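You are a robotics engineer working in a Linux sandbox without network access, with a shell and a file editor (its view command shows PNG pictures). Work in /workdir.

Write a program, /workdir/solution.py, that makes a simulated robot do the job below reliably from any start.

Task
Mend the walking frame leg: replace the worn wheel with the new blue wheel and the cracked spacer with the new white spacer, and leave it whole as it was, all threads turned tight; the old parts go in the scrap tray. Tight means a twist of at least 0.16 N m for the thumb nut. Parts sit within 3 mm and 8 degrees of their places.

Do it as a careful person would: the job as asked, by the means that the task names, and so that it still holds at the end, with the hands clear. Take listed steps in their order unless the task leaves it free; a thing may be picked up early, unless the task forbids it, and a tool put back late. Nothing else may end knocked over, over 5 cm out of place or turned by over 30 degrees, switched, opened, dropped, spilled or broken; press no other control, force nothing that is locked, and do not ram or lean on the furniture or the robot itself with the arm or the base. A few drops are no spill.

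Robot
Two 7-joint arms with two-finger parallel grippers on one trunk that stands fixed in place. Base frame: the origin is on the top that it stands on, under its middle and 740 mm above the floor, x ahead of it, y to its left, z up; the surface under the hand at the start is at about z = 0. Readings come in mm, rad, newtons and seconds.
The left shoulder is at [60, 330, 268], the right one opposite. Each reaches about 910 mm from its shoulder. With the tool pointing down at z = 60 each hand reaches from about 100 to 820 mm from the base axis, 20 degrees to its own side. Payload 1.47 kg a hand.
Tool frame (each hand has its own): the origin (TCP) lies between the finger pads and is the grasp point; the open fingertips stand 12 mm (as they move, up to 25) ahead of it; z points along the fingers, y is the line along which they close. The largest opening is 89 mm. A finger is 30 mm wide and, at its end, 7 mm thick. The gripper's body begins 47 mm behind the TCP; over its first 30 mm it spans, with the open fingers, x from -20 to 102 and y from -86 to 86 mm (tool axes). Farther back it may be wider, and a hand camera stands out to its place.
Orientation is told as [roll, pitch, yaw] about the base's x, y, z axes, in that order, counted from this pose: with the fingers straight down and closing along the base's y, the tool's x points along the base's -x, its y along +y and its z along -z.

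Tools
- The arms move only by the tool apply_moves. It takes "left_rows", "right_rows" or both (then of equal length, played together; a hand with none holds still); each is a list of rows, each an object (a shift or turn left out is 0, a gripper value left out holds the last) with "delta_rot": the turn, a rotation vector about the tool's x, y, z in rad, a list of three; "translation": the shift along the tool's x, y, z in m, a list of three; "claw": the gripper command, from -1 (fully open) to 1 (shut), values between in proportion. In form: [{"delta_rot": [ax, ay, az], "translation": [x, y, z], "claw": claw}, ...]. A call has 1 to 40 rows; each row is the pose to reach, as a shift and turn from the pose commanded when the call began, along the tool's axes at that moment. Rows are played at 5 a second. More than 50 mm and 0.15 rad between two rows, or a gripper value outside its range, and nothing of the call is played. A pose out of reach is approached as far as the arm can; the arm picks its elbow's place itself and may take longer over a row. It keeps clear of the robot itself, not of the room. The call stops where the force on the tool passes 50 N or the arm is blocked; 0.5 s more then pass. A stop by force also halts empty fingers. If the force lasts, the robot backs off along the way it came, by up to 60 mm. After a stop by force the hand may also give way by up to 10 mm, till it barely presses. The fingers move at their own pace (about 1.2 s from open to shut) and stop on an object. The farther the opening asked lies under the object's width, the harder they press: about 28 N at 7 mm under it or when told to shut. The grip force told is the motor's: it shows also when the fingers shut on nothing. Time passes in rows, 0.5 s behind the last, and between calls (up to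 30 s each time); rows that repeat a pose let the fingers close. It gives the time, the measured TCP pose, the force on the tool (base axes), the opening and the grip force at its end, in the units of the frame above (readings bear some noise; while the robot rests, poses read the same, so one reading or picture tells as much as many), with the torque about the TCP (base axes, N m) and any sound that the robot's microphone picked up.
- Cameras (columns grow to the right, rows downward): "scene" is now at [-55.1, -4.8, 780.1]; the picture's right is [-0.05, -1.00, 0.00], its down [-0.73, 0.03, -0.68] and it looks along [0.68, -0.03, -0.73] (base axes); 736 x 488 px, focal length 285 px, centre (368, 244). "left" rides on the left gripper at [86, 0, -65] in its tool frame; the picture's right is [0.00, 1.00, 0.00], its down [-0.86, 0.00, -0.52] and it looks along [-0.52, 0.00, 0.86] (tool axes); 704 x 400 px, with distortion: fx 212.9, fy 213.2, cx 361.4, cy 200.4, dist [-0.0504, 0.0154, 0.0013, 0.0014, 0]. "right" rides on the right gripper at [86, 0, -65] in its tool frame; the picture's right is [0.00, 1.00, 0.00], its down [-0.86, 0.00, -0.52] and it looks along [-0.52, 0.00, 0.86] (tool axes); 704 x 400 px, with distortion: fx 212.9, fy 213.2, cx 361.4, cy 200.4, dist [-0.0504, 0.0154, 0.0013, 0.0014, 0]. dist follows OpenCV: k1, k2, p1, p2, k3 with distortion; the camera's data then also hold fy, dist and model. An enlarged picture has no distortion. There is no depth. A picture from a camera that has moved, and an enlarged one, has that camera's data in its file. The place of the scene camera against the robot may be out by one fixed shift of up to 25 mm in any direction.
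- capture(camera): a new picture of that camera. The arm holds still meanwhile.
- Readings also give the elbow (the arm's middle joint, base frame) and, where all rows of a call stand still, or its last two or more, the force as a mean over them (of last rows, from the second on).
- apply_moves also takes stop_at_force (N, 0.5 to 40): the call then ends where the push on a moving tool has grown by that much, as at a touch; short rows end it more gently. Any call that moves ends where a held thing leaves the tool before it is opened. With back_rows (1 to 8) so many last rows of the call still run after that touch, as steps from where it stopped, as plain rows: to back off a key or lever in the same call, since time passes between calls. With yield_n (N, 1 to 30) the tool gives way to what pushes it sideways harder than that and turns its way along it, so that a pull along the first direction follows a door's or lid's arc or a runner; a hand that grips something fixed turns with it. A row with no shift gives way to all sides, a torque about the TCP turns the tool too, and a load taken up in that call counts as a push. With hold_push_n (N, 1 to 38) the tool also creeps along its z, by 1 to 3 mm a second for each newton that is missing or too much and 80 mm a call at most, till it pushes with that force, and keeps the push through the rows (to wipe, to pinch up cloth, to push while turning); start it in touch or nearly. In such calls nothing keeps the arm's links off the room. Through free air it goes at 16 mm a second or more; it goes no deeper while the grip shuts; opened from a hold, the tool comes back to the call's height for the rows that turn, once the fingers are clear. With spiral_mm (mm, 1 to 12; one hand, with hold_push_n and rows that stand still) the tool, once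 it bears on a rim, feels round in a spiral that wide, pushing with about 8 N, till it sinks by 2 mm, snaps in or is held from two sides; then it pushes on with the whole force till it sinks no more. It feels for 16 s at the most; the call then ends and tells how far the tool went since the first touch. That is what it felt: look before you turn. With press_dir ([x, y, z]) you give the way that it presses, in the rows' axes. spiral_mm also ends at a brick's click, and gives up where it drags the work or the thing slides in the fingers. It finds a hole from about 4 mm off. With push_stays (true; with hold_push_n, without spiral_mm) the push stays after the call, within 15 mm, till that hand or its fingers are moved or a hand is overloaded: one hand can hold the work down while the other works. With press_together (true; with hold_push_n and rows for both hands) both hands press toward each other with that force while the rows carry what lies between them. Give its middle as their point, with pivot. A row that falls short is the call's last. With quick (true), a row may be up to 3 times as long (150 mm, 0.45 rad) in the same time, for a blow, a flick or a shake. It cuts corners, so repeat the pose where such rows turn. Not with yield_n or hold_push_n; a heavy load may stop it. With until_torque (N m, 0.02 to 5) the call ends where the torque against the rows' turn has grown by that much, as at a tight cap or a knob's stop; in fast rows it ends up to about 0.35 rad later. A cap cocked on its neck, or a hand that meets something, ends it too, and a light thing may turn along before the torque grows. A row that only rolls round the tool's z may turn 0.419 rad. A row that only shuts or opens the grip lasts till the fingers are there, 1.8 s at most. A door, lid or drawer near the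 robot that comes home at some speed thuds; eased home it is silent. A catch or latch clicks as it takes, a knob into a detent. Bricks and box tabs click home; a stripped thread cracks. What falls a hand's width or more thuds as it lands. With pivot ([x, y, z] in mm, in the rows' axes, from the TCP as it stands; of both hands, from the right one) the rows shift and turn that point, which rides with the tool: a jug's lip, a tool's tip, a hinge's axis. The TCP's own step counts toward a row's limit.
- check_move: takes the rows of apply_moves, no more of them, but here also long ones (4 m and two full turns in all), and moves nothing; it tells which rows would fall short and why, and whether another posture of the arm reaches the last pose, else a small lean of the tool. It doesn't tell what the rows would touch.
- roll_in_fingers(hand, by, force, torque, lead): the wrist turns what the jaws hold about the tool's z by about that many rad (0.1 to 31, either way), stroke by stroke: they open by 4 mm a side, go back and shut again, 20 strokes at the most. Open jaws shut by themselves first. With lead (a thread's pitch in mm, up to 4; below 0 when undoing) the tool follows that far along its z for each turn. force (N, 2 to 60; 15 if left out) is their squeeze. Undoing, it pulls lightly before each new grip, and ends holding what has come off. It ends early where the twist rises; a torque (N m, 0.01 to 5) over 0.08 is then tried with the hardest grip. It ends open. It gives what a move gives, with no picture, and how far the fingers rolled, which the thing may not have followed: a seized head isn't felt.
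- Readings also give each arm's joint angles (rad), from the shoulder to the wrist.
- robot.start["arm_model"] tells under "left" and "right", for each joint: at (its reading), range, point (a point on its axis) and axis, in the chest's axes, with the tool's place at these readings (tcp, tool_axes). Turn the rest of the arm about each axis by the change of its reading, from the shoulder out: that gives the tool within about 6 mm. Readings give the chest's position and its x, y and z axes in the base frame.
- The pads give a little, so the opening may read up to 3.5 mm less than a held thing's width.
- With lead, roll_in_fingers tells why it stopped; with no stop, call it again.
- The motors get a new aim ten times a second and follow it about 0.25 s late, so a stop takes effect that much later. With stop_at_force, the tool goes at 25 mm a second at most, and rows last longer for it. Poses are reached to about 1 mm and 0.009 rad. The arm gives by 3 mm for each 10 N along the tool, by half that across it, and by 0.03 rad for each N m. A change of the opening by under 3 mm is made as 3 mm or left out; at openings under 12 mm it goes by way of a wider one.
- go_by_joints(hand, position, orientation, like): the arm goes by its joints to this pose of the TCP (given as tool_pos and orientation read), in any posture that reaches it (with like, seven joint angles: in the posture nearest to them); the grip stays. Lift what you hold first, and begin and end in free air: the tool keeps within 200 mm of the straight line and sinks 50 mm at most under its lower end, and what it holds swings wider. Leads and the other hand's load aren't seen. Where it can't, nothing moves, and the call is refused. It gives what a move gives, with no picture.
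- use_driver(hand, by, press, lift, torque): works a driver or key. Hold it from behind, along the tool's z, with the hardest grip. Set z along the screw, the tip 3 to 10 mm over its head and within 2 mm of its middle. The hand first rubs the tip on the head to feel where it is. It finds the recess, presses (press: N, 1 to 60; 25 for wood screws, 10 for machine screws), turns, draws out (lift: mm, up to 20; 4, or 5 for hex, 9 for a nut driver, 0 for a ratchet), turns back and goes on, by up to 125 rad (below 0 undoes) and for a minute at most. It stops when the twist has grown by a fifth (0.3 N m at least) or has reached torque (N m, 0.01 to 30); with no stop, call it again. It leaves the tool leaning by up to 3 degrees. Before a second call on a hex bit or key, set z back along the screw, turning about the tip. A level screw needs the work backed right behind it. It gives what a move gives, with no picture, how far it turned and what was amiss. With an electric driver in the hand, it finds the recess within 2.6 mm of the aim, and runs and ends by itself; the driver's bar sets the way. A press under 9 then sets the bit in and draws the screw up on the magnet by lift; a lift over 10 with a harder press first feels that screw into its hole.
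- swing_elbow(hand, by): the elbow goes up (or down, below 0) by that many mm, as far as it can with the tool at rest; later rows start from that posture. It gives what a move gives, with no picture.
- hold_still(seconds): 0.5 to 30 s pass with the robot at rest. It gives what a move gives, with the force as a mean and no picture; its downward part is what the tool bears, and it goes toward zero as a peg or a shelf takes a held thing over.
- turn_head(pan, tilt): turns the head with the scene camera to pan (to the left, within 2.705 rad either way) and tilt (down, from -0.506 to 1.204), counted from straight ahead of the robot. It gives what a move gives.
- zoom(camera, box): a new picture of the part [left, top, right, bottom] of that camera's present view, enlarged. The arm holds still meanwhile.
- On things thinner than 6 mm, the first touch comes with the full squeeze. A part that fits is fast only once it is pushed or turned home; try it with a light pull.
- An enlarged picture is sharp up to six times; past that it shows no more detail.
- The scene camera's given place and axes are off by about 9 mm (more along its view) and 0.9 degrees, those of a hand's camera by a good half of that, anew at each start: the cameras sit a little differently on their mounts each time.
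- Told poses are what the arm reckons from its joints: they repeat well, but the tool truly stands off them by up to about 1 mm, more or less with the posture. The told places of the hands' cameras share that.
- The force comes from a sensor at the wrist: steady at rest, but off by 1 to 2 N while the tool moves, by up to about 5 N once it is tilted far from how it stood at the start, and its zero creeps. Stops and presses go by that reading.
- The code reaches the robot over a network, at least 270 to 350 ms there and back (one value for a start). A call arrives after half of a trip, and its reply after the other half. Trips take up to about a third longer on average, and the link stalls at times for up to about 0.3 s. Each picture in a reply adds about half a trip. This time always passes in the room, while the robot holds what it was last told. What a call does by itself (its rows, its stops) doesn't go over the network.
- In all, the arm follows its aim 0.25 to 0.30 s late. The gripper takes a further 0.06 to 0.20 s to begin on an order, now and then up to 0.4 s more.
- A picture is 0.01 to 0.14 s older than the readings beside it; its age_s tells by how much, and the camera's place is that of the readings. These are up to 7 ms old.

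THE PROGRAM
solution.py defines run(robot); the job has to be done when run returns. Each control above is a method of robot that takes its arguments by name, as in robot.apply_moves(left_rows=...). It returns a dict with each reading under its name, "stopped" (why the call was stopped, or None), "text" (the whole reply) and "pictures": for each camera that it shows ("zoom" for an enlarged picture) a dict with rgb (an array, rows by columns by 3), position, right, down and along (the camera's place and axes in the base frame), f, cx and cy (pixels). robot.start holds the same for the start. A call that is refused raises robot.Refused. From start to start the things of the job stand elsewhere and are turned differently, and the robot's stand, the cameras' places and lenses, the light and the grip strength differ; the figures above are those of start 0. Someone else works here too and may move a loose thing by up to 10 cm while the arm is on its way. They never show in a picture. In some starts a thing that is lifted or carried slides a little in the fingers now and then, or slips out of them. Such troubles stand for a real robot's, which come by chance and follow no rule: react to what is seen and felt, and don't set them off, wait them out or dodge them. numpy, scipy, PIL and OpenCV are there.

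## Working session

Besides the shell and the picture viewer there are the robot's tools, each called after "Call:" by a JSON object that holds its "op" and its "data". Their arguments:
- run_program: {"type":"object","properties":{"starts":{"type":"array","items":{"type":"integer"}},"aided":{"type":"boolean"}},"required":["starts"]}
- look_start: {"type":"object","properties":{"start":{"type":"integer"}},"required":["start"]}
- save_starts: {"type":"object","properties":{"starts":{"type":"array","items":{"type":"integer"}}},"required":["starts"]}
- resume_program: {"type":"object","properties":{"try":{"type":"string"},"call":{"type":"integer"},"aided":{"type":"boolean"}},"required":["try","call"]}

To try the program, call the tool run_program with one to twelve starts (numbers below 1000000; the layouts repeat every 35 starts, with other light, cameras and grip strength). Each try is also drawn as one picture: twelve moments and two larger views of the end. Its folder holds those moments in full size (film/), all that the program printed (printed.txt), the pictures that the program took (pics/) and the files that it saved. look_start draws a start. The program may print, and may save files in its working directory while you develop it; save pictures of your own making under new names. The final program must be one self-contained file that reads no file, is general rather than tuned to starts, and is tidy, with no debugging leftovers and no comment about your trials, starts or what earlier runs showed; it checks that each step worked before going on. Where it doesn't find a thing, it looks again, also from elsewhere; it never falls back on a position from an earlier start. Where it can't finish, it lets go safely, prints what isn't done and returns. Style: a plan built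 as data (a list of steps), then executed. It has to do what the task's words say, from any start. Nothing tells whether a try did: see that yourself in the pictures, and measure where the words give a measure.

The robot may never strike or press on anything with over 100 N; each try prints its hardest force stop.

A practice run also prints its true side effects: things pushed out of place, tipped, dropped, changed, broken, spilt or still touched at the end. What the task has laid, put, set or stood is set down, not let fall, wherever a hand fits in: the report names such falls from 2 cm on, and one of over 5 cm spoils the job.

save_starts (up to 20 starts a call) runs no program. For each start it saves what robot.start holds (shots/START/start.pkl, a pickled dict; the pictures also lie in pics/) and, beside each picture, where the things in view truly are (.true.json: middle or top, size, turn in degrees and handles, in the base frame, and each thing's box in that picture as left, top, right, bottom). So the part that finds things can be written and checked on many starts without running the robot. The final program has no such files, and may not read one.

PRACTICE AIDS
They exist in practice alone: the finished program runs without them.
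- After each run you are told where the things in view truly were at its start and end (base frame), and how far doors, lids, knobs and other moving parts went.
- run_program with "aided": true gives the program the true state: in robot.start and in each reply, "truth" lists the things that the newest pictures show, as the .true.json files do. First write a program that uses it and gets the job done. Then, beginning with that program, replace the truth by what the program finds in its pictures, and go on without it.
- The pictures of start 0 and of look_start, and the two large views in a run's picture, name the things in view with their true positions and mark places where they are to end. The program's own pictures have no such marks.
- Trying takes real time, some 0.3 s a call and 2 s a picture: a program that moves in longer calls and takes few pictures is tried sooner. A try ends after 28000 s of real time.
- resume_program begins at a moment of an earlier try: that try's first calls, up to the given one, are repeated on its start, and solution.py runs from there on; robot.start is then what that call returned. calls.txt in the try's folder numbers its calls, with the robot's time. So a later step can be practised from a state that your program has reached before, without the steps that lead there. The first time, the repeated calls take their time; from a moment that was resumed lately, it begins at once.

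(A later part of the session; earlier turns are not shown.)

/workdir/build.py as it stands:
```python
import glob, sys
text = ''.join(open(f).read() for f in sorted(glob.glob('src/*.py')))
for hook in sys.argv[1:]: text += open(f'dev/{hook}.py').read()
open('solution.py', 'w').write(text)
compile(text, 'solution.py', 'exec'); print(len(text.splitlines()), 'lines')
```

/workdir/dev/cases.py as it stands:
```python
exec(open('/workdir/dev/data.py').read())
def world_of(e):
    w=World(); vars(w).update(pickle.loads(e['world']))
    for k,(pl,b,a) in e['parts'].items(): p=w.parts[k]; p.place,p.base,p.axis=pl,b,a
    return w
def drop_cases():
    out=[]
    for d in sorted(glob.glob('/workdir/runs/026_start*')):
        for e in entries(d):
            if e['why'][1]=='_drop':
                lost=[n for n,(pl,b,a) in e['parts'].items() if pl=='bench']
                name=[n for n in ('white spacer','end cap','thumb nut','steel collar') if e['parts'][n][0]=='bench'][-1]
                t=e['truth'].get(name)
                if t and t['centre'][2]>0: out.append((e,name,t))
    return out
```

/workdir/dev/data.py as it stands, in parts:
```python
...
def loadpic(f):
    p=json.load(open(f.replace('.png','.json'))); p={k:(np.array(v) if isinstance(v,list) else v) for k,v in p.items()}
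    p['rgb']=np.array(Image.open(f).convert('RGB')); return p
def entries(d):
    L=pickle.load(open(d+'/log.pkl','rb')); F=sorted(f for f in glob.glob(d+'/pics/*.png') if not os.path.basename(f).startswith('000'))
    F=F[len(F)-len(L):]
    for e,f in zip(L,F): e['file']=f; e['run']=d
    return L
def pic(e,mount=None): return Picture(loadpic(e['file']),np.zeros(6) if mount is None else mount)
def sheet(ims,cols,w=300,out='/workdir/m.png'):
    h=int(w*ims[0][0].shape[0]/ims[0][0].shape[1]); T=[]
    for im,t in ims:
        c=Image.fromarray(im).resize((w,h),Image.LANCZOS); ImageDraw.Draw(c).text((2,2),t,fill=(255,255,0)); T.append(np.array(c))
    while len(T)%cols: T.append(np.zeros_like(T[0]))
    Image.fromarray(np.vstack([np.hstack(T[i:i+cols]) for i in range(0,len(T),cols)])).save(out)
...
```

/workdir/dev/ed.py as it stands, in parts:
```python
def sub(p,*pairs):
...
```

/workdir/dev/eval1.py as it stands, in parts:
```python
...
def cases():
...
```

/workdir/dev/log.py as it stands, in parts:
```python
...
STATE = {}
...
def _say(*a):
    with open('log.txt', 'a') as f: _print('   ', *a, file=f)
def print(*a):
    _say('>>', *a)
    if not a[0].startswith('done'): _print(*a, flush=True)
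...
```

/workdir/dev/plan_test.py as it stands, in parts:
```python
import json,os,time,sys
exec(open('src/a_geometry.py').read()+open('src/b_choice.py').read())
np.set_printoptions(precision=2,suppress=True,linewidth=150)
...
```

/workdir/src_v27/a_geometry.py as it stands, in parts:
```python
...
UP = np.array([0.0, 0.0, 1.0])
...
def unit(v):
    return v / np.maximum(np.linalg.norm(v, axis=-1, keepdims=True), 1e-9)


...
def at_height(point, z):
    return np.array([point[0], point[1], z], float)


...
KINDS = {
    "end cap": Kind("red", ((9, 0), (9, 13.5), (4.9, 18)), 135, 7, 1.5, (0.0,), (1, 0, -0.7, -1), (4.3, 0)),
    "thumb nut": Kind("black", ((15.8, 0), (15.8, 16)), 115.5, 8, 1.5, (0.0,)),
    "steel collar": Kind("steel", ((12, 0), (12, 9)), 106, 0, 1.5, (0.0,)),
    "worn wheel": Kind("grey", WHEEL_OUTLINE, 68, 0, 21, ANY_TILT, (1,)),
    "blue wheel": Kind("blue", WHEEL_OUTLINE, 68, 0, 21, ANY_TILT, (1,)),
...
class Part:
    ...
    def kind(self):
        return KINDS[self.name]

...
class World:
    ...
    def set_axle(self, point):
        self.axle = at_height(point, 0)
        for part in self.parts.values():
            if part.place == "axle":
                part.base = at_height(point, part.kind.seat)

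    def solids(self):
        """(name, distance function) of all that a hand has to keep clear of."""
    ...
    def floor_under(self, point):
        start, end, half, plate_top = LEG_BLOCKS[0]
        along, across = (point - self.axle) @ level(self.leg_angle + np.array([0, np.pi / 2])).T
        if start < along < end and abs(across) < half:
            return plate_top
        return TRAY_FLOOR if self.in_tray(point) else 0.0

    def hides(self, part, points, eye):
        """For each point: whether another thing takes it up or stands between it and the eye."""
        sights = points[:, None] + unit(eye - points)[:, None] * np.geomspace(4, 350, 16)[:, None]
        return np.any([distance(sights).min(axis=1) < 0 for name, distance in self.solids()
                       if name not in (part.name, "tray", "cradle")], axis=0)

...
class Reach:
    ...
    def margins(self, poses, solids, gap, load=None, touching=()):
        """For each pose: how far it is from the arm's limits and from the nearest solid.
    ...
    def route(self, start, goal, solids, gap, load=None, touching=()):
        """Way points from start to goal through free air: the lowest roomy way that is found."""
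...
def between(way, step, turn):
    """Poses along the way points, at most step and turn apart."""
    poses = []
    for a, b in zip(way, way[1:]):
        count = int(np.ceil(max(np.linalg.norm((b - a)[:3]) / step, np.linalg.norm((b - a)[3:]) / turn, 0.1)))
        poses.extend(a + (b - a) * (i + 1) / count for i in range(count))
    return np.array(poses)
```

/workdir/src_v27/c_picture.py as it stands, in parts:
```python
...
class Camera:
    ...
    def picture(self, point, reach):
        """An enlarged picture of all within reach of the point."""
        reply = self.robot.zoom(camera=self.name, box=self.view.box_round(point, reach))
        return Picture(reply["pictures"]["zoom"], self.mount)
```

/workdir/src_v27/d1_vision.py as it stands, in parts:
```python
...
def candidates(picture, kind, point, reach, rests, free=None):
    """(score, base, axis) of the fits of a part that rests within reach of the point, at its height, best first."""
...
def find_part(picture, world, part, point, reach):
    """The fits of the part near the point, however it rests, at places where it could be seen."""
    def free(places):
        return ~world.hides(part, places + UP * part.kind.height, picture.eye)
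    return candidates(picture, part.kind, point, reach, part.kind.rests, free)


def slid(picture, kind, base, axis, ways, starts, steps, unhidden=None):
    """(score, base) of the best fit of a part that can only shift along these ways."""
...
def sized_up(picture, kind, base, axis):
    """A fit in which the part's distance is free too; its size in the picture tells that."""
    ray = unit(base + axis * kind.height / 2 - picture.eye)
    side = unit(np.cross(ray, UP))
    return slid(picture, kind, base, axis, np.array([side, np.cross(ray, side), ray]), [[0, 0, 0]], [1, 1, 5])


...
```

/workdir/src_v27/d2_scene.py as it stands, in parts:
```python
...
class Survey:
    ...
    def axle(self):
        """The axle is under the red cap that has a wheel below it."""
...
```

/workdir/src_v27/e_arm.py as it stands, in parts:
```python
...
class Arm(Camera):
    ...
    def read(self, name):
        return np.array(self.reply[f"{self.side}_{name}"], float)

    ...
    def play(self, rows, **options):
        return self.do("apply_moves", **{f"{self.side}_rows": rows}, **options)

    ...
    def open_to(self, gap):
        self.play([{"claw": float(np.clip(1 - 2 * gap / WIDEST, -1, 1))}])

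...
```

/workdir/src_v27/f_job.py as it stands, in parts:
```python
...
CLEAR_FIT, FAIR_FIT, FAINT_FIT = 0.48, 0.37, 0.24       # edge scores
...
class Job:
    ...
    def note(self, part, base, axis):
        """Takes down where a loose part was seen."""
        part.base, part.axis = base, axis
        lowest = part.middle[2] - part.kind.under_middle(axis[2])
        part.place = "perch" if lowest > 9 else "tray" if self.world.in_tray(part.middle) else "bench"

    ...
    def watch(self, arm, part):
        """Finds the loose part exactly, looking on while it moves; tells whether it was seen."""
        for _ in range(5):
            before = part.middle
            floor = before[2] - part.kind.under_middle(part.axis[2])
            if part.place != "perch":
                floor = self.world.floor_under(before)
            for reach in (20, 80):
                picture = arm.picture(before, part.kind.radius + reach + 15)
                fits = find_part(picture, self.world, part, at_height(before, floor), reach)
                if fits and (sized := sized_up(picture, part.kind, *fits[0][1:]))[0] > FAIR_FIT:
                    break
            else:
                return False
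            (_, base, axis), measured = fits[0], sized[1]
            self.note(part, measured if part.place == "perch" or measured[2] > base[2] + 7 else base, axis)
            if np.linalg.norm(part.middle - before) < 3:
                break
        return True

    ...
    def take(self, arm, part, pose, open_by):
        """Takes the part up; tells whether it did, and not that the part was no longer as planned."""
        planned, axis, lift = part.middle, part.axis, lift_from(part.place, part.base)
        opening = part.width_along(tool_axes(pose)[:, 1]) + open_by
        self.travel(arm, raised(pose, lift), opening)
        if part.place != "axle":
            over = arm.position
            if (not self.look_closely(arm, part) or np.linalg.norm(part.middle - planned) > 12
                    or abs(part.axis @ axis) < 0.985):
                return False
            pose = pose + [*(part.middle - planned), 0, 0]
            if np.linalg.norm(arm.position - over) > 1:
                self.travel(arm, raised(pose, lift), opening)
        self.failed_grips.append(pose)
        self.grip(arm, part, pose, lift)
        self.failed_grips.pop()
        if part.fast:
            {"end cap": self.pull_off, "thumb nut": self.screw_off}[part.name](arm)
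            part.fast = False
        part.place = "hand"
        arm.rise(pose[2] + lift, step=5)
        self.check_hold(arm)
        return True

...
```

View /workdir/m.png

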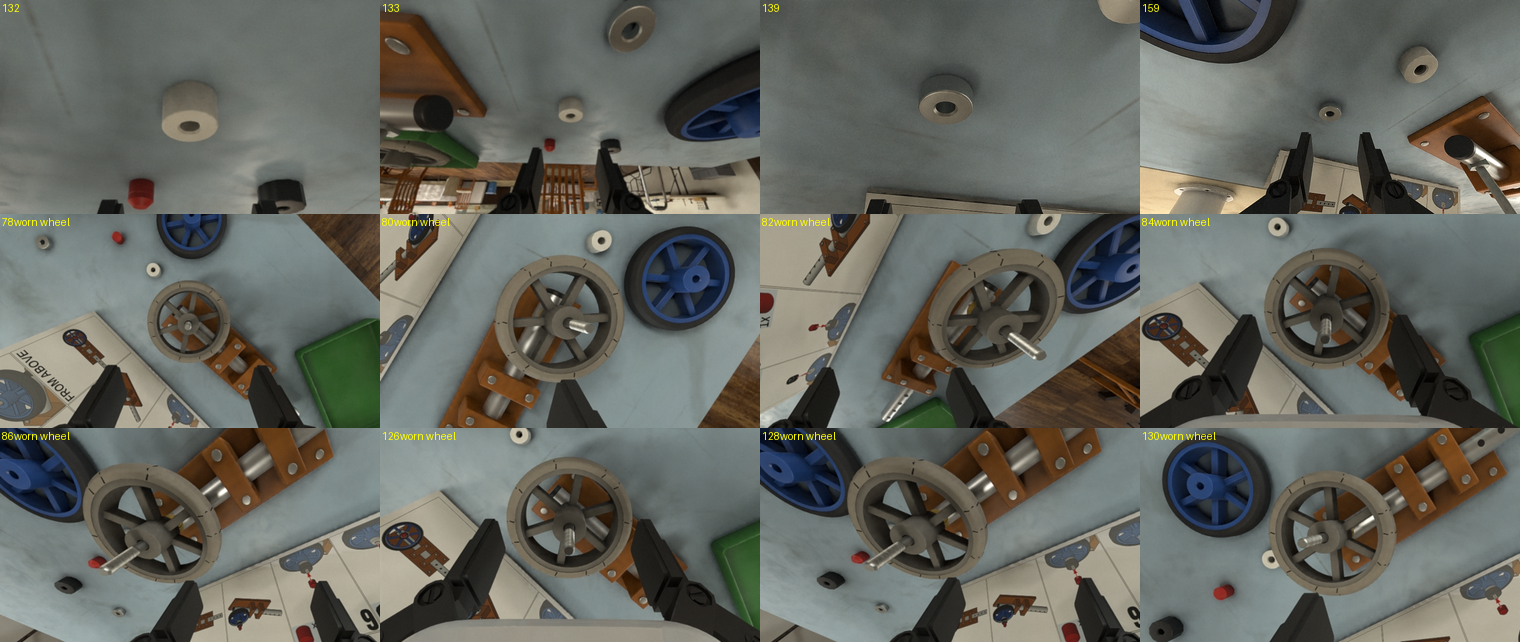

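```bash
cd /workdir && cat > t.py <<'E'
exec(open('/workdir/dev/cases.py').read())
L=entries('runs/027_start3'); ims=[]
for e in L:
    if e['n'] in (132,133):
        w=world_of(e); p=pic(e,e['mount']); part=w.parts['white spacer']; k=part.kind
        b=np.array([567.,215,0])
        print(p.eye, 'hides', [(n,round(float(d((b+UP*16)+unit(p.eye-b-UP*16)*np.geomspace(4,350,16)[:,None]).min()),1)) for n,d in w.solids() if d((b+UP*16)+unit(p.eye-b-UP*16)*np.geomspace(4,350,16)[:,None]).min()<10])
        r=candidates(p,k,b,20,k.rests); print([(round(s,2),bb) for s,bb,a in r[:2]], r and sized_up(p,k,*r[0][1:]))
    if e['n'] in (139,140,156):
        w=world_of(e); p=pic(e,e['mount']); k=KINDS['white spacer']; b=np.array([490.,240,0])
        r=candidates(p,k,b,20,k.rests); print([(round(s,2),bb) for s,bb,a in r[:2]], r and sized_up(p,k,*r[0][1:]))
L=entries('runs/027_start13')
for e in [e for e in L if e['cam']=='right' and 'calibrate' in e['why']][:10]:
    w=world_of(e); p=pic(e); part=w.parts[e['part']]
    r=candidates(p,part.kind,part.base,20,[1]); print(e['n'],e['part'],[(round(s,2),bb) for s,bb,a in r[:1]], r and sized_up(p,part.kind,*r[0][1:]))
E
python3 t.py
```

```text
[449.28 202.24  92.53] hides [('leaflet', -9.1), ('white spacer', 2.2), ('white spacer', 2.2)]
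[(np.float64(0.57), array([565.47, 214.59,   0.  ])), (np.float64(0.57), array([565.47, 214.59,   0.  ]))] (np.float64(0.5748421293338514), array([564.97, 214.48,   0.37]))
[449.08 202.24  92.33] hides [('leaflet', -9.7), ('white spacer', 2.2), ('white spacer', 2.2)]
[(np.float64(0.51), array([565.66, 214.12,   0.  ])), (np.float64(0.51), array([565.66, 214.12,   0.  ]))] (np.float64(0.5281725187796156), array([560.69, 213.87,   3.27]))
[(np.float64(0.27), array([497.66, 241.56,   0.  ])), (np.float64(0.21), array([497.47, 240.44,   0.  ]))] (np.float64(0.4298739240104583), array([486.61, 237.72,  -9.9 ]))
[(np.float64(0.24), array([497.66, 241.66,   0.  ])), (np.float64(0.17), array([477.63, 234.09,  12.  ]))] (np.float64(0.44349075123769693), array([487.57, 238.19,  -9.18]))
[(np.float64(0.24), array([485.66, 243.25,   0.  ])), (np.float64(0.21), array([471.75, 231.13,  12.  ]))] (np.float64(0.48065321510560366), array([477.23, 237.94,  -9.49]))
78 worn wheel [(np.float64(0.27), array([639.76, 188.82,  68.  ]))] (np.float64(0.5316370998166781), array([637.8 , 190.95,  59.24]))
80 worn wheel [(np.float64(0.22), array([639.  , 186.69,  68.  ]))] (np.float64(0.23041235735701743), array([637.98, 185.86,  70.56]))
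82 worn wheel [(np.float64(0.21), array([636.46, 184.74,  68.  ]))] (np.float64(0.4712552325263417), array([639.14, 184.63,  60.38]))
84 worn wheel [(np.float64(0.25), array([638.04, 190.23,  68.  ]))] (np.float64(0.24615981139904153), array([637.97, 190.25,  67.68]))
86 worn wheel [(np.float64(0.18), array([635.89, 185.83,  68.  ]))] (np.float64(0.42468890922809), array([639.16, 193.51,  58.95]))
88 worn wheel [(np.float64(0.21), array([641.77, 191.61,  68.  ]))] (np.float64(0.23872658358880344), array([641.12, 189.8 ,  71.25]))
90 white spacer [(np.float64(0.64), array([660.76, 299.62,   0.  ]))] (np.float64(0.7357221904220153), array([663.72, 303.29, -13.58]))
92 white spacer [(np.float64(0.58), array([658.17, 295.9 ,   0.  ]))] (np.float64(0.6873370104993932), array([664.05, 299.  ,  -9.84]))
94 white spacer [(np.float64(0.29), array([662.92, 297.46,   0.  ]))] (np.float64(0.4001500906102582), array([667.06, 306.12, -13.12]))
96 end cap [(np.float64(0.55), array([659.81, 385.33,   0.  ]))] (np.float64(0.6001433426185465), array([664.13, 390.54, -14.43]))
```

```bash
cd /workdir && cat dev/ed.py && cat > t.py <<'E'
exec(open('dev/ed.py').read())
sub('src/a_geometry.py',
('''    def hides(self, part, points, eye):
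        """For each point: whether another thing takes it up or stands between it and the eye."""
        sights = points[:, None] + unit(eye - points)[:, None] * np.geomspace(4, 350, 16)[:, None]
''','''    def hides(self, part, bases, eye):
        """For each place of the part: whether another thing takes it up or stands between it and the eye."""
        tops = bases[:, None] + UP * part.kind.height
        sights = np.hstack([bases[:, None] + 5 * UP, tops + (eye - tops) * np.geomspace(0.01, 0.8, 16)[:, None]])
'''))
sub('src/d1_vision.py',
('''    def free(places):
        return ~world.hides(part, places + UP * part.kind.height, picture.eye)
    return candidates(picture, part.kind, point, reach, part.kind.rests, free)
''','''    return candidates(picture, part.kind, point, reach, part.kind.rests,
                      lambda places: ~world.hides(part, places, picture.eye))
'''),
('''    return slid(picture, kind, base, axis, np.array([side, np.cross(ray, side), ray]), [[0, 0, 0]], [1, 1, 5])
''','''    ways = np.array([side, np.cross(ray, side), ray])
    return slid(picture, kind, base, axis, ways, [(0, 0, farther) for farther in (0, -12, 12)], [1, 1, 5])
'''))
sub('src/f_job.py',
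('''                    if part.place == "axle":
                        world.set_axle(part.base)''','''                    if part.fast:
                        world.set_axle(part.base)'''),
('''                if fits and (sized := sized_up(picture, part.kind, *fits[0][1:]))[0] > FAIR_FIT:
                    break
            else:
                return False
            (_, base, axis), measured = fits[0], sized[1]
''','''                if fits:
                    _, base, axis = fits[0]
                    score, measured = sized_up(picture, part.kind, base, axis)
                    if score > FAIR_FIT and (part.place == "perch" or measured[2] > base[2] - 7):
                        break
            else:
                return False
'''))
E
python3 t.py; cat > t.py <<'E'
exec(open('/workdir/dev/cases.py').read())
L=entries('runs/027_start3'); ims=[]
for e in L:
    if e['n'] in (132,133,139):
        w=world_of(e); p=pic(e,e['mount']); part=w.parts['white spacer']; k=part.kind
        r=find_part(p,w,part,np.array([567.,215,0]) if e['n']<139 else np.array([490.,240,0]),20); print([(round(s,2),bb) for s,bb,a in r[:2]], r and sized_up(p,k,*r[0][1:]))
L=entries('runs/027_start13')
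for e in [e for e in L if e['cam']=='right' and 'calibrate' in e['why']][:6]:
    w=world_of(e); p=pic(e); part=w.parts[e['part']]
    r=candidates(p,part.kind,part.base,20,[1]); print(e['n'],e['part'],[(round(s,2),bb) for s,bb,a in r[:1]], r and sized_up(p,part.kind,*r[0][1:]))
# all close looks of run 027: measured height of true fits
import collections
H=collections.defaultdict(list)
for d in sorted(glob.glob('runs/027_start*')):
    for e in entries(d):
        if e['why'][1]=='watch' and e['part'] in e['truth']:
            w=world_of(e); p=pic(e,e['mount']); part=w.parts[e['part']]; t=np.array(e['truth'][e['part']]['centre'],float)
            b=at_height(t,w.floor_under(t)); r=find_part(p,w,part,b,20)
            if not r: print(d,e['n'],e['part'],'none'); continue
            s,m=sized_up(p,part.kind,*r[0][1:]); H[e['part']].append((r[0][0],s,m[2]-r[0][1][2],np.linalg.norm((r[0][1]-b)[:2])))
for k,v in H.items(): v=np.array(v); print(k,len(v),v.min(0),v.max(0))
E
time python3 t.py
```

```text
def sub(p,*pairs):
    s=open(p).read()
    for a,b in pairs:
        if isinstance(a,tuple):
            i=s.index(a[0]); s=s[:i]+b+(s[s.index(a[1],i):] if a[1] else '')
        else:
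            assert a in s,a
            s=s.replace(a,b)
    open(p,'w').write(s)
[(np.float64(0.57), array([565.47, 214.59,   0.  ])), (np.float64(0.57), array([565.47, 214.59,   0.  ]))] (np.float64(0.5762529006320303), array([564.29, 214.34,   0.79]))
[(np.float64(0.51), array([565.66, 214.12,   0.  ])), (np.float64(0.51), array([565.66, 214.12,   0.  ]))] (np.float64(0.528538241224474), array([561.3 , 213.87,   2.83]))
[(np.float64(0.18), array([501.36, 236.41,  12.  ])), (np.float64(0.17), array([504.69, 244.  ,   0.  ]))] (np.float64(0.18075959633289718), array([489.22, 230.67,   2.46]))
78 worn wheel [(np.float64(0.27), array([639.76, 188.82,  68.  ]))] (np.float64(0.5320043625398463), array([637.74, 190.9 ,  59.13]))
80 worn wheel [(np.float64(0.22), array([639.  , 186.69,  68.  ]))] (np.float64(0.23041235735701743), array([637.98, 185.86,  70.56]))
82 worn wheel [(np.float64(0.21), array([636.46, 184.74,  68.  ]))] (np.float64(0.4712552325263417), array([639.14, 184.63,  60.38]))
84 worn wheel [(np.float64(0.25), array([638.04, 190.23,  68.  ]))] (np.float64(0.5195948251408877), array([637.55, 191.12,  59.18]))
86 worn wheel [(np.float64(0.18), array([635.89, 185.83,  68.  ]))] (np.float64(0.42507413857389914), array([639.16, 193.55,  58.81]))
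88 worn wheel [(np.float64(0.21), array([641.77, 191.61,  68.  ]))] (np.float64(0.23888048665240946), array([641.16, 189.73,  71.36]))
runs/027_start4 43 white spacer none
runs/027_start4 44 white spacer none
runs/027_start4 240 end cap none
runs/027_start4 241 end cap none
runs/027_start4 243 end cap none
end cap 27 [ 0.58  0.58 -3.74  0.09] [0.72 0.72 4.09 2.37]
thumb nut 24 [ 0.5   0.52 -2.75  0.14] [0.65 0.65 2.22 2.12]
steel collar 29 [ 0.45  0.46 -7.53  0.17] [0.62 0.64 1.67 2.39]
worn wheel 12 [ 0.54  0.55 -1.09  0.21] [0.66 0.69 1.35 1.88]
cracked spacer 14 [ 0.57  0.58 -3.64  0.64] [0.72 0.72 0.62 3.16]
white spacer 32 [  0.06   0.06 -18.6    0.53] [ 0.71  0.72 15.38 29.97]
blue wheel 21 [ 0.16  0.18 -9.67  0.22] [ 0.69  0.7   2.44 13.76]
real	1m4.125s
user	0m58.193s
sys	0m5.994s
```

```bash
cd /workdir && cat > t.py <<'E'
exec(open('dev/ed.py').read())
sub('src/f_job.py',
(('''                if fits:
                    _, base, axis = fits[0]''','''            if np.linalg.norm(part.middle - before) < 3:'''),
'''                if fits:
                    score, base, axis = fits[0]
                    if (sized := sized_up(picture, part.kind, base, axis))[1][2] > base[2] + 7 or part.place == "perch":
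                        score, base = sized
                    if score > FAIR_FIT:
                        break
            else:
                return False
            self.note(part, base, axis)
'''))
E
python3 t.py; grep -n "#4[0-6] \|#23[89]\|#24[0-6]" runs/027_start4/log.txt | cut -c1-230 | sed 's/  */ /g'; cat > t.py <<'E'
exec(open('/workdir/dev/cases.py').read())
L=entries('runs/027_start4'); ims=[]
for e in L:
    if e['n'] in (43,44,240,241,243,245): ims.append((loadpic(e['file'])['rgb'],str(e['n'])))
sheet(ims,3,w=400)
E
python3 t.py
```

```text
36: find_part #40 white spacer [779. 471. 0.] 135 [(0.14, [810.3, 363.6, 8.0], 1), (0.13, [809.8, 340.2, 8.0], 1)] ('true', [534.0, 67.0, 8.0], 'tilt', 0)
37: #41 t72 r go<travel [434.1 -28.7 134.4 0.05 -0. ] F [ 0.3 -0.4 0.5] Mz 0.0 gap 89.0 q237 [0.15 0.22 0.66] el 9
38: #42 t74 r go<travel [426.5 -22.7 82.9 -0.59 -0. ] F [ 0.2 -0.2 0.7] Mz 0.0 gap 89.0 q237 [0.24 0.16 1.33] el 10
39: find_part #43 white spacer [533. 68. 0.] 20 [] ('true', [534.0, 67.0, 8.0], 'tilt', 0)
40: find_part #44 white spacer [533. 68. 0.] 80 [(0.15, [483.0, 114.1, 12.0], 0), (0.15, [484.1, 122.8, 12.0], 0)] ('true', [534.0, 67.0, 8.0], 'tilt', 0)
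41: #45 t80 r go<travel [533.2 68.1 197.3 0.7 0.01] F [-0.1 -0.2 0.3] Mz 0.0 gap 89.0 q237 [0.55 0.26 0.08] el 23
42: find_part #46 white spacer [533. 68. 0.] 20 [(0.71, [533.2, 67.2, 8.0], 1), (0.25, [533.0, 67.2, 12.0], 0)] ('true', [534.0, 67.0, 8.0], 'tilt', 0)
250: find_on_axle #238 thumb nut 0.53 [540.42 -9.53 114.12] ('true', [540.0, -10.0, 124.0], 'tilt', 0)
253: #239 t868 l go<travel [488.8 142.2 74.1 -0.21 0. ] F [ 0.4 -0.3 0.3] Mz -0.01 gap 40.0 q237 [0.24 0.17 0.24] el 11
254: find_part #240 end cap [488. 141. 0.] 20 [] ('true', [427.0, 209.0, 9.0], 'tilt', 0)
255: find_part #241 end cap [488. 141. 0.] 80 [] ('true', [427.0, 209.0, 9.0], 'tilt', 0)
256: #242 t871 l go<travel [487.8 140.9 84.4 -0.41 -0. ] F [ 0.4 -0.1 0.1] Mz -0.01 gap 89.0 q237 [0.21 0.2 0.05] el 12
257: find_part #243 end cap [488. 141. 0.] 20 [] ('true', [427.0, 209.0, 9.0], 'tilt', 0)
258: find_part #244 end cap [488. 141. 0.] 80 [(0.6, [428.9, 210.4, 9.0], 1), (0.6, [428.9, 210.4, 9.0], 1)] ('true', [427.0, 209.0, 9.0], 'tilt', 0)
259: find_part #245 end cap [429. 210. 0.] 20 [(0.67, [428.4, 210.5, 9.0], 1), (0.49, [432.6, 207.2, 9.0], -1)] ('true', [427.0, 209.0, 9.0], 'tilt', 0)
262: #246 t876 l go<travel [428.5 210.8 75.3 0.08 -0. ] F [ 0.3 -0.4 0.1] Mz 0.0 gap 40.0 q237 [0. 0.13 0.4 ] el 0
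```

View /workdir/m.png

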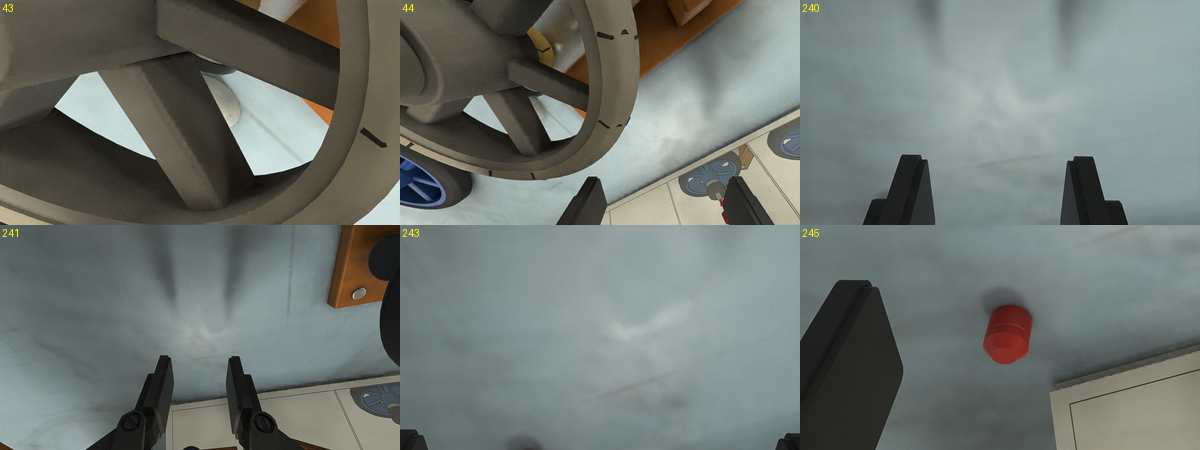

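```bash
cd /workdir && cat > dev/drop.py <<'E'


# ======== dev hook: let parts fall on the way, and leave the recovery to the program
_go = Job.go
def _dropping_go(self, arm, goal, opening=None):
    if 'rng' not in STATE and arm.hold:
        rng = STATE['rng'] = np.random.default_rng(int(abs(self.world.axle[0] * 977 + self.world.axle[1] * 131)))
        STATE['drops'] = {n: (int(rng.integers(2 if n in ('end cap', 'thumb nut', 'steel collar') else 1)) if rng.random() < (0.2 if 'wheel' in n else 0.75) else -1) for n in KINDS}
        _say('DROPS', STATE['drops'])
    if arm.hold and arm.hold.part.place == 'hand':
        name, rng = arm.hold.part.name, STATE['rng']
        STATE['drops'][name] -= 1
        if STATE['drops'][name] == -1:
            poses = between(arm.reach.route(arm.pose, goal, self.world.solids(), arm.gap, arm.load), 10, 0.1)
            pose = poses[int(len(poses) * rng.uniform(0.25, 0.9))]
            tilted = pose + [0, 0, 20, 0, rng.choice([-0.45, 0.6])]
            tilted[4] = np.clip(tilted[4], -0.45, 0.7)
            if 'wheel' not in name and np.min(arm.reach.margins(tilted[None], self.world.solids(), 50, arm.load)) > 5: pose = tilted
            _go(self, arm, pose)
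            _say('DROPPING', name, pose)
            arm.open_to(arm.gap + 14); arm.play([{}] * 2); arm.open_to(0)
    return _go(self, arm, goal, opening)
Job.go = _dropping_go
E
python3 build.py log vlog drop
```

```text
1800 lines
```

Call:
{"op": "run_program", "data": {"starts": [17,18,19,20,21,22,23,25,26,29,31,33], "aided": true}}

```text
start 17: the program ran to its end; ended at 3805 s after 1741 calls; force stops 0; side effects: walker spacer on the floor; walker spacer old was dropped, not set down; walker wheel old was dropped, not set down; picture: runs/028_start17/film.png
truly, at the start (base frame, mm): white spacer middle [631.0, -4.0, 8.0], turned -56.0 degrees; blue wheel middle [545.0, 146.0, 19.0], turned 42.0 degrees; steel collar middle [540.0, -60.0, 111.0], turned 90.0 degrees; thumb nut middle [540.0, -60.0, 124.0], turned 90.0 degrees; end cap middle [540.0, -60.0, 144.0], turned 90.0 degrees; worn wheel middle [540.0, -60.0, 87.0], turned 90.0 degrees; cracked spacer middle [540.0, -60.0, 60.0], turned 90.0 degrees; scrap tray top [657.0, -413.0, 4.0], turned 59.0 degrees; leaflet middle [316.0, -7.0, 133.0], turned 92.0 degrees
truly, at the end (base frame, mm): white spacer middle [1183.0, 862.0, -729.0], turned 120.0 degrees; blue wheel middle [545.0, 146.0, 19.0], turned 42.0 degrees; steel collar middle [690.0, -199.0, 5.0], turned 130.0 degrees; thumb nut middle [733.0, -313.0, 15.0], turned -41.0 degrees; end cap middle [740.0, -137.0, 9.0], turned 113.0 degrees; worn wheel middle [704.0, -179.0, 29.0], turned 86.0 degrees; cracked spacer middle [578.0, -281.0, 11.0], turned -65.0 degrees; scrap tray top [657.0, -414.0, 4.0], turned 59.0 degrees
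  the thumb nut slipped out of the fingers
  the worn wheel slipped out of the fingers
  the worn wheel is not as it was
  the worn wheel is nowhere to be seen for now
  the cracked spacer slipped out of the fingers
  no hand can bring the cracked spacer to the tray for now
  the white spacer slipped out of the fingers
  the arm did not get through
  the white spacer is not as it was
  the white spacer is nowhere to be seen
  the white spacer is not as it was
  the white spacer is nowhere to be seen
  the white spacer is not as it was
  the white spacer is not as it was
  the white spacer is nowhere to be seen
  the white spacer is not as it was
  the white spacer is nowhere to be seen
  the white spacer is nowhere to be seen
  the white spacer is not as it was
  the white spacer is nowhere to be seen
not done: fit the white spacer; fit the blue wheel; refit the steel collar; screw the thumb nut on tight; press the end cap on; leave the worn wheel in the scrap tray; leave the cracked spacer in the scrap tray; take the hands clear
real s 5480

start 18: the program ran to its end; ended at 1402 s after 928 calls; force stops 0; side effects: walker collar on the floor; picture: runs/028_start18/film.png
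truly, at the start (base frame, mm): white spacer middle [713.0, 85.0, 8.0], turned 82.0 degrees; blue wheel middle [597.0, 172.0, 19.0], turned 8.0 degrees; steel collar middle [540.0, -10.0, 111.0], turned 90.0 degrees; thumb nut middle [540.0, -10.0, 124.0], turned 90.0 degrees; end cap middle [540.0, -10.0, 144.0], turned 90.0 degrees; worn wheel middle [540.0, -10.0, 87.0], turned 90.0 degrees; cracked spacer middle [540.0, -10.0, 60.0], turned 90.0 degrees; scrap tray top [581.0, -397.0, 4.0], turned 104.0 degrees; leaflet middle [273.0, 14.0, 133.0], turned 90.0 degrees
truly, at the end (base frame, mm): 
  the thumb nut slipped out of the fingers
  the steel collar slipped out of the fingers
  the white spacer slipped out of the fingers
  the blue wheel slipped out of the fingers
  the blue wheel is nowhere to be seen
  the blue wheel is nowhere to be seen
  the blue wheel is nowhere to be seen
  the blue wheel is nowhere to be seen
  the blue wheel is nowhere to be seen
  the blue wheel is nowhere to be seen
  the blue wheel is nowhere to be seen
not done: fit the blue wheel; refit the steel collar; screw the thumb nut on tight; press the end cap on; leave the worn wheel in the scrap tray; leave the cracked spacer in the scrap tray; take the hands clear
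real s 1834

start 19: the program ran to its end; ended at 1013 s after 307 calls; force stops 0; side effects: walker spacer old was dropped, not set down; picture: runs/028_start19/film.png
truly, at the start (base frame, mm): white spacer middle [497.0, -36.0, 8.0], turned -148.0 degrees; blue wheel middle [627.0, 142.0, 19.0], turned -90.0 degrees; steel collar middle [590.0, -10.0, 111.0], turned 90.0 degrees; thumb nut middle [590.0, -10.0, 124.0], turned 90.0 degrees; end cap middle [590.0, -10.0, 144.0], turned 90.0 degrees; worn wheel middle [590.0, -10.0, 87.0], turned 90.0 degrees; cracked spacer middle [590.0, -10.0, 60.0], turned 90.0 degrees; scrap tray top [693.0, -372.0, 4.0], turned 76.0 degrees; leaflet middle [326.0, 8.0, 133.0], turned 91.0 degrees
truly, at the end (base frame, mm): white spacer middle [590.0, -10.0, 60.0], turned 158.0 degrees; blue wheel middle [590.0, -10.0, 87.0], turned -94.0 degrees; steel collar middle [590.0, -10.0, 111.0], turned 58.0 degrees; thumb nut middle [590.0, -10.0, 124.0], turned 14.0 degrees; end cap middle [590.0, -10.0, 144.0], turned 88.0 degrees; worn wheel middle [702.0, -342.0, 23.0], turned 81.0 degrees; cracked spacer middle [670.0, -442.0, 12.0], turned 133.0 degrees; scrap tray top [693.0, -372.0, 4.0], turned 76.0 degrees
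  the cracked spacer slipped out of the fingers
  the white spacer slipped out of the fingers
  the steel collar slipped out of the fingers
real s 1192

start 20: the program ran to its end; ended at 703 s after 233 calls; force stops 0; side effects: none; picture: runs/028_start20/film.png
truly, at the start (base frame, mm): white spacer middle [542.0, 208.0, 8.0], turned 33.0 degrees; blue wheel middle [506.0, 80.0, 19.0], turned -103.0 degrees; steel collar middle [590.0, -10.0, 111.0], turned 90.0 degrees; thumb nut middle [590.0, -10.0, 124.0], turned 90.0 degrees; end cap middle [590.0, -10.0, 144.0], turned 90.0 degrees; worn wheel middle [590.0, -10.0, 87.0], turned 90.0 degrees; cracked spacer middle [590.0, -10.0, 60.0], turned 90.0 degrees; scrap tray top [706.0, -340.0, 4.0], turned 73.0 degrees; leaflet middle [321.0, -10.0, 133.0], turned 90.0 degrees
truly, at the end (base frame, mm): white spacer middle [542.0, 208.0, 8.0], turned 33.0 degrees; blue wheel middle [506.0, 80.0, 19.0], turned -103.0 degrees; steel collar middle [759.0, -17.0, 11.0], turned -74.0 degrees; thumb nut middle [689.0, 117.0, 8.0], turned 96.0 degrees; end cap middle [715.0, -135.0, 9.0], turned 89.0 degrees; worn wheel middle [590.0, -10.0, 87.0], turned 90.0 degrees; cracked spacer middle [590.0, -10.0, 60.0], turned 90.0 degrees; scrap tray top [706.0, -340.0, 4.0], turned 73.0 degrees
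  the steel collar slipped out of the fingers
  the fingers missed the steel collar
  the fingers missed the steel collar
  the steel collar is not as it was
  the steel collar is not as it was
  the fingers missed the steel collar
  the fingers missed the steel collar
  the fingers missed the steel collar
  the fingers missed the steel collar
  the steel collar is not as it was
  the fingers missed the steel collar
not done: lift off the steel collar; lift off the worn wheel; lift off the cracked spacer; gather what has strayed; fit the white spacer; fit the blue wheel; refit the steel collar; screw the thumb nut on tight; press the end cap on; leave the worn wheel in the scrap tray; leave the cracked spacer in the scrap tray; take the hands clear
real s 873

start 21: the program ran to its end; ended at 741 s after 274 calls; force stops 0; side effects: walker wheel old was dropped, not set down; picture: runs/028_start21/film.png
truly, at the start (base frame, mm): white spacer middle [615.0, -32.0, 8.0], turned 142.0 degrees; blue wheel middle [794.0, -15.0, 19.0], turned 57.0 degrees; steel collar middle [640.0, -110.0, 111.0], turned 90.0 degrees; thumb nut middle [640.0, -110.0, 124.0], turned 90.0 degrees; end cap middle [640.0, -110.0, 144.0], turned 90.0 degrees; worn wheel middle [640.0, -110.0, 87.0], turned 90.0 degrees; scrap tray top [741.0, -411.0, 4.0], turned 61.0 degrees; leaflet middle [402.0, -137.0, 133.0], turned 95.0 degrees
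truly, at the end (base frame, mm): white spacer middle [615.0, -32.0, 8.0], turned 142.0 degrees; blue wheel middle [793.0, -14.0, 19.0], turned 57.0 degrees; steel collar middle [565.0, 139.0, 5.0], turned 88.0 degrees; thumb nut middle [490.0, 189.0, 8.0], turned 91.0 degrees; end cap middle [591.0, 64.0, 9.0], turned 93.0 degrees; worn wheel middle [863.0, -127.0, 19.0], turned 163.0 degrees; cracked spacer middle [640.0, -110.0, 60.0], turned 90.0 degrees; scrap tray top [741.0, -411.0, 4.0], turned 61.0 degrees
  the worn wheel slipped out of the fingers
  the fingers met something over the worn wheel
  the fingers met something over the worn wheel
  the fingers met something over the worn wheel
  the fingers met something over the worn wheel
  the fingers met something over the worn wheel
  the fingers met something over the worn wheel
  the fingers met something over the worn wheel
not done: lift off the worn wheel; lift off the cracked spacer; gather what has strayed; fit the white spacer; fit the blue wheel; refit the steel collar; screw the thumb nut on tight; press the end cap on; leave the worn wheel in the scrap tray; leave the cracked spacer in the scrap tray; take the hands clear
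real s 881

start 22: the program ran to its end; ended at 2388 s after 1171 calls; force stops 0; side effects: walker nut on the floor; picture: runs/028_start22/film.png
truly, at the start (base frame, mm): white spacer middle [558.0, 111.0, 8.0], turned -117.0 degrees; blue wheel middle [735.0, 136.0, 19.0], turned -4.0 degrees; thumb nut middle [590.0, 40.0, 124.0], turned 90.0 degrees; end cap middle [590.0, 40.0, 144.0], turned 90.0 degrees; worn wheel middle [590.0, 40.0, 87.0], turned 90.0 degrees; scrap tray top [689.0, -326.0, 4.0], turned 70.0 degrees; leaflet middle [384.0, -14.0, 133.0], turned 96.0 degrees
truly, at the end (base frame, mm): white spacer middle [590.0, 40.0, 60.0], turned -127.0 degrees; blue wheel middle [590.0, 40.0, 87.0], turned 6.0 degrees; steel collar middle [590.0, 40.0, 111.0], turned -84.0 degrees; thumb nut middle [-1878.0, 1678.0, -724.0], turned -147.0 degrees; end cap middle [730.0, 112.0, 9.0], turned 117.0 degrees; worn wheel middle [696.0, -300.0, 23.0], turned 91.0 degrees; cracked spacer middle [664.0, -401.0, 12.0], turned -71.0 degrees; scrap tray top [689.0, -326.0, 4.0], turned 70.0 degrees
  the end cap slipped out of the fingers
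  the steel collar slipped out of the fingers
  the cracked spacer slipped out of the fingers
  the white spacer slipped out of the fingers
  the thumb nut slipped out of the fingers
  the thumb nut is nowhere to be seen
  the thumb nut is not as it was
  the thumb nut is nowhere to be seen
  the thumb nut is nowhere to be seen
  the thumb nut is not as it was
  the thumb nut is not as it was
  the thumb nut is not as it was
  the thumb nut is not as it was
  the thumb nut is not as it was
  the thumb nut is not as it was
  the thumb nut is not as it was
  the thumb nut is not as it was
  the thumb nut does not get to the axle
  the thumb nut is not as it was
  the thumb nut is not as it was
  the thumb nut is not as it was
  the thumb nut is not as it was
  the thumb nut is not as it was
  the thumb nut is not as it was
  the thumb nut is not as it was
  the thumb nut is not as it was
  the thumb nut does not get to the axle
  the thumb nut is not as it was
  the thumb nut is not as it was
  the thumb nut is not as it was
  the thumb nut is not as it was
  the thumb nut is not as it was
  the thumb nut is not as it was
  the thumb nut is not as it was
  the thumb nut is not as it was
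  the thumb nut does not get to the axle
  the thumb nut is nowhere to be seen
not done: screw the thumb nut on tight; press the end cap on; leave the worn wheel in the scrap tray; leave the cracked spacer in the scrap tray; take the hands clear
real s 3183

start 23: the program ran to its end; ended at 1651 s after 587 calls; force stops 0; side effects: none; picture: runs/028_start23/film.png
truly, at the start (base frame, mm): white spacer middle [631.0, 425.0, 8.0], turned -55.0 degrees; blue wheel middle [493.0, 401.0, 19.0], turned 32.0 degrees; steel collar middle [540.0, 90.0, 111.0], turned 90.0 degrees; thumb nut middle [540.0, 90.0, 124.0], turned 90.0 degrees; end cap middle [540.0, 90.0, 144.0], turned 90.0 degrees; worn wheel middle [540.0, 90.0, 87.0], turned 90.0 degrees; scrap tray top [674.0, -257.0, 4.0], turned 112.0 degrees; leaflet middle [281.0, 0.0, 133.0], turned 91.0 degrees
truly, at the end (base frame, mm): white spacer middle [540.0, 90.0, 60.0], turned 10.0 degrees; blue wheel middle [540.0, 90.0, 87.0], turned 30.0 degrees; steel collar middle [540.0, 90.0, 111.0], turned -69.0 degrees; thumb nut middle [540.0, 90.0, 124.0], turned 163.0 degrees; end cap middle [540.0, 90.0, 144.0], turned -34.0 degrees; worn wheel middle [664.0, -228.0, 23.0], turned 80.0 degrees; cracked spacer middle [688.0, -319.0, 12.0], turned -12.0 degrees; scrap tray top [662.0, -261.0, 4.0], turned 112.0 degrees; yarn peg middle [510.0, -660.0, 69.0], turned 90.0 degrees
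  the end cap slipped out of the fingers
  the thumb nut slipped out of the fingers
  the cracked spacer slipped out of the fingers
  the cracked spacer is not as it was
  the steel collar slipped out of the fingers
  the end cap does not get to the axle
  the end cap slipped out of the fingers
real s 2036

start 25: the program ran to its end; ended at 1519 s after 953 calls; force stops 0; side effects: none; picture: runs/028_start25/film.png
truly, at the start (base frame, mm): white spacer middle [513.0, 360.0, 8.0], turned 121.0 degrees; blue wheel middle [570.0, 232.0, 19.0], turned 43.0 degrees; steel collar middle [590.0, 40.0, 111.0], turned 90.0 degrees; thumb nut middle [590.0, 40.0, 124.0], turned 90.0 degrees; end cap middle [590.0, 40.0, 144.0], turned 90.0 degrees; worn wheel middle [590.0, 40.0, 87.0], turned 90.0 degrees; scrap tray top [754.0, -285.0, 4.0], turned 92.0 degrees; leaflet middle [321.0, 40.0, 133.0], turned 90.0 degrees
truly, at the end (base frame, mm): white spacer middle [590.0, 40.0, 60.0], turned 128.0 degrees; blue wheel middle [585.0, 112.0, 44.0], turned 45.0 degrees; steel collar middle [696.0, 334.0, 5.0], turned 3.0 degrees; thumb nut middle [715.0, 264.0, 8.0], turned -91.0 degrees; end cap middle [690.0, 139.0, 9.0], turned 113.0 degrees; worn wheel middle [758.0, -317.0, 23.0], turned 68.0 degrees; cracked spacer middle [755.0, -223.0, 12.0], turned 6.0 degrees; scrap tray top [754.0, -285.0, 4.0], turned 92.0 degrees
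  the steel collar slipped out of the fingers
  the cracked spacer slipped out of the fingers
  the blue wheel slipped out of the fingers
  the blue wheel is nowhere to be seen
  the blue wheel is nowhere to be seen
  the blue wheel is nowhere to be seen
  the blue wheel is nowhere to be seen
  the blue wheel is nowhere to be seen
  the blue wheel is nowhere to be seen
  the blue wheel is nowhere to be seen
not done: fit the blue wheel; refit the steel collar; screw the thumb nut on tight; press the end cap on; leave the worn wheel in the scrap tray; leave the cracked spacer in the scrap tray; take the hands clear
real s 1917

start 26: the program ran to its end; ended at 1165 s after 409 calls; force stops 0; side effects: walker spacer old on the floor; walker spacer old was dropped, not set down; picture: runs/028_start26/film.png
truly, at the start (base frame, mm): white spacer middle [468.0, 46.0, 8.0], turned -44.0 degrees; blue wheel middle [723.0, 196.0, 19.0], turned 83.0 degrees; thumb nut middle [590.0, -60.0, 124.0], turned 90.0 degrees; end cap middle [590.0, -60.0, 144.0], turned 90.0 degrees; worn wheel middle [590.0, -60.0, 87.0], turned 90.0 degrees; cracked spacer middle [590.0, -60.0, 60.0], turned 90.0 degrees; scrap tray top [718.0, -397.0, 4.0], turned 86.0 degrees; leaflet middle [329.0, -20.0, 133.0], turned 90.0 degrees
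truly, at the end (base frame, mm): white spacer middle [590.0, -60.0, 60.0], turned -10.0 degrees; blue wheel middle [590.0, -60.0, 87.0], turned 69.0 degrees; steel collar middle [590.0, -60.0, 111.0], turned 95.0 degrees; thumb nut middle [590.0, -60.0, 124.0], turned 99.0 degrees; end cap middle [590.0, -60.0, 144.0], turned 135.0 degrees; worn wheel middle [723.0, -365.0, 23.0], turned 94.0 degrees; cracked spacer middle [2552.0, -421.0, -729.0], turned -71.0 degrees; scrap tray top [718.0, -397.0, 4.0], turned 86.0 degrees
  the cracked spacer slipped out of the fingers
  no hand can bring the cracked spacer to the tray for now
  the thumb nut slipped out of the fingers
  no hand can bring the cracked spacer to the tray
  no hand can bring the cracked spacer to the tray
  no hand can bring the cracked spacer to the tray
  no hand can bring the cracked spacer to the tray
  no hand can bring the cracked spacer to the tray
  no hand can bring the cracked spacer to the tray
  no hand can bring the cracked spacer to the tray
  no hand can bring the cracked spacer to the tray
not done: leave the cracked spacer in the scrap tray; take the hands clear
real s 1394

start 29: the program ran to its end; ended at 2455 s after 998 calls; force stops 0; side effects: none; picture: runs/028_start29/film.png
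truly, at the start (base frame, mm): white spacer middle [676.0, 129.0, 8.0], turned -158.0 degrees; blue wheel middle [673.0, 272.0, 19.0], turned 135.0 degrees; thumb nut middle [540.0, 90.0, 124.0], turned 90.0 degrees; end cap middle [540.0, 90.0, 144.0], turned 90.0 degrees; worn wheel middle [540.0, 90.0, 87.0], turned 90.0 degrees; scrap tray top [695.0, -179.0, 4.0], turned 85.0 degrees; leaflet middle [358.0, 20.0, 133.0], turned 76.0 degrees
truly, at the end (base frame, mm): white spacer middle [540.0, 90.0, 60.0], turned -29.0 degrees; blue wheel middle [540.0, 90.0, 87.0], turned 132.0 degrees; steel collar middle [540.0, 90.0, 111.0], turned 75.0 degrees; thumb nut middle [540.0, 90.0, 124.0], turned 71.0 degrees; end cap middle [691.0, 39.0, 9.0], turned -145.0 degrees; worn wheel middle [699.0, -153.0, 23.0], turned 98.0 degrees; cracked spacer middle [689.0, -240.0, 12.0], turned 52.0 degrees; scrap tray top [695.0, -179.0, 4.0], turned 85.0 degrees; yarn peg middle [510.0, -660.0, 69.0], turned 90.0 degrees
  the end cap slipped out of the fingers
  the white spacer slipped out of the fingers
  the thumb nut slipped out of the fingers
  the end cap slipped out of the fingers
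  the end cap does not get to the axle
  the end cap does not get to the axle
  the end cap does not get to the axle
  the end cap does not get to the axle
  the end cap does not get to the axle
  the end cap does not get to the axle
  the end cap does not get to the axle
not done: press the end cap on; leave the worn wheel in the scrap tray; leave the cracked spacer in the scrap tray; take the hands clear
real s 3095

start 31: the program ran to its end; ended at 865 s after 243 calls; force stops 0; side effects: walker spacer old was dropped, not set down; picture: runs/028_start31/film.png
truly, at the start (base frame, mm): white spacer middle [702.0, 41.0, 8.0], turned 28.0 degrees; blue wheel middle [561.0, 148.0, 19.0], turned -105.0 degrees; steel collar middle [540.0, -110.0, 111.0], turned 90.0 degrees; thumb nut middle [540.0, -110.0, 124.0], turned 90.0 degrees; end cap middle [540.0, -110.0, 144.0], turned 90.0 degrees; worn wheel middle [540.0, -110.0, 87.0], turned 90.0 degrees; cracked spacer middle [540.0, -110.0, 60.0], turned 90.0 degrees; scrap tray top [677.0, -324.0, 4.0], turned 73.0 degrees; leaflet middle [312.0, -17.0, 133.0], turned 88.0 degrees; scrap tray middle [677.0, -324.0, 13.0], turned 73.0 degrees
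truly, at the end (base frame, mm): white spacer middle [540.0, -110.0, 60.0], turned 67.0 degrees; blue wheel middle [540.0, -110.0, 87.0], turned -159.0 degrees; steel collar middle [540.0, -110.0, 111.0], turned 93.0 degrees; thumb nut middle [540.0, -110.0, 124.0], turned -27.0 degrees; end cap middle [540.0, -110.0, 144.0], turned 92.0 degrees; worn wheel middle [689.0, -292.0, 23.0], turned 80.0 degrees; cracked spacer middle [651.0, -386.0, 12.0], turned -20.0 degrees; scrap tray top [677.0, -324.0, 4.0], turned 73.0 degrees
  the steel collar slipped out of the fingers
  the cracked spacer slipped out of the fingers
  the blue wheel slipped out of the fingers
real s 1040

start 33: the program ran to its end; ended at 2375 s after 1088 calls; force stops 0; side effects: walker spacer on the floor; picture: runs/028_start33/film.png
truly, at the start (base frame, mm): white spacer middle [665.0, -16.0, 8.0], turned 145.0 degrees; blue wheel middle [363.0, 245.0, 19.0], turned -80.0 degrees; steel collar middle [540.0, -60.0, 111.0], turned 90.0 degrees; thumb nut middle [540.0, -60.0, 124.0], turned 90.0 degrees; end cap middle [540.0, -60.0, 144.0], turned 90.0 degrees; worn wheel middle [540.0, -60.0, 87.0], turned 90.0 degrees; cracked spacer middle [540.0, -60.0, 60.0], turned 90.0 degrees; scrap tray top [621.0, -432.0, 4.0], turned 86.0 degrees; leaflet middle [288.0, -157.0, 133.0], turned 90.0 degrees
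truly, at the end (base frame, mm): white spacer middle [1077.0, -268.0, -729.0], turned -42.0 degrees; blue wheel middle [363.0, 245.0, 19.0], turned -80.0 degrees; steel collar middle [617.0, -147.0, 5.0], turned -67.0 degrees; thumb nut middle [590.0, 66.0, 8.0], turned -83.0 degrees; end cap middle [598.0, 171.0, 10.0], turned 156.0 degrees; worn wheel middle [620.0, -463.0, 23.0], turned 93.0 degrees; cracked spacer middle [627.0, -369.0, 12.0], turned -168.0 degrees; scrap tray top [621.0, -432.0, 4.0], turned 86.0 degrees
  the end cap slipped out of the fingers
  the steel collar slipped out of the fingers
  the white spacer slipped out of the fingers
  the white spacer is nowhere to be seen
  the white spacer is nowhere to be seen
  the white spacer is nowhere to be seen
  the white spacer is nowhere to be seen
  the white spacer is nowhere to be seen
  the white spacer is nowhere to be seen
  the white spacer is nowhere to be seen
not done: fit the white spacer; fit the blue wheel; refit the steel collar; screw the thumb nut on tight; press the end cap on; leave the worn wheel in the scrap tray; leave the cracked spacer in the scrap tray; take the hands clear
real s 3399
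```

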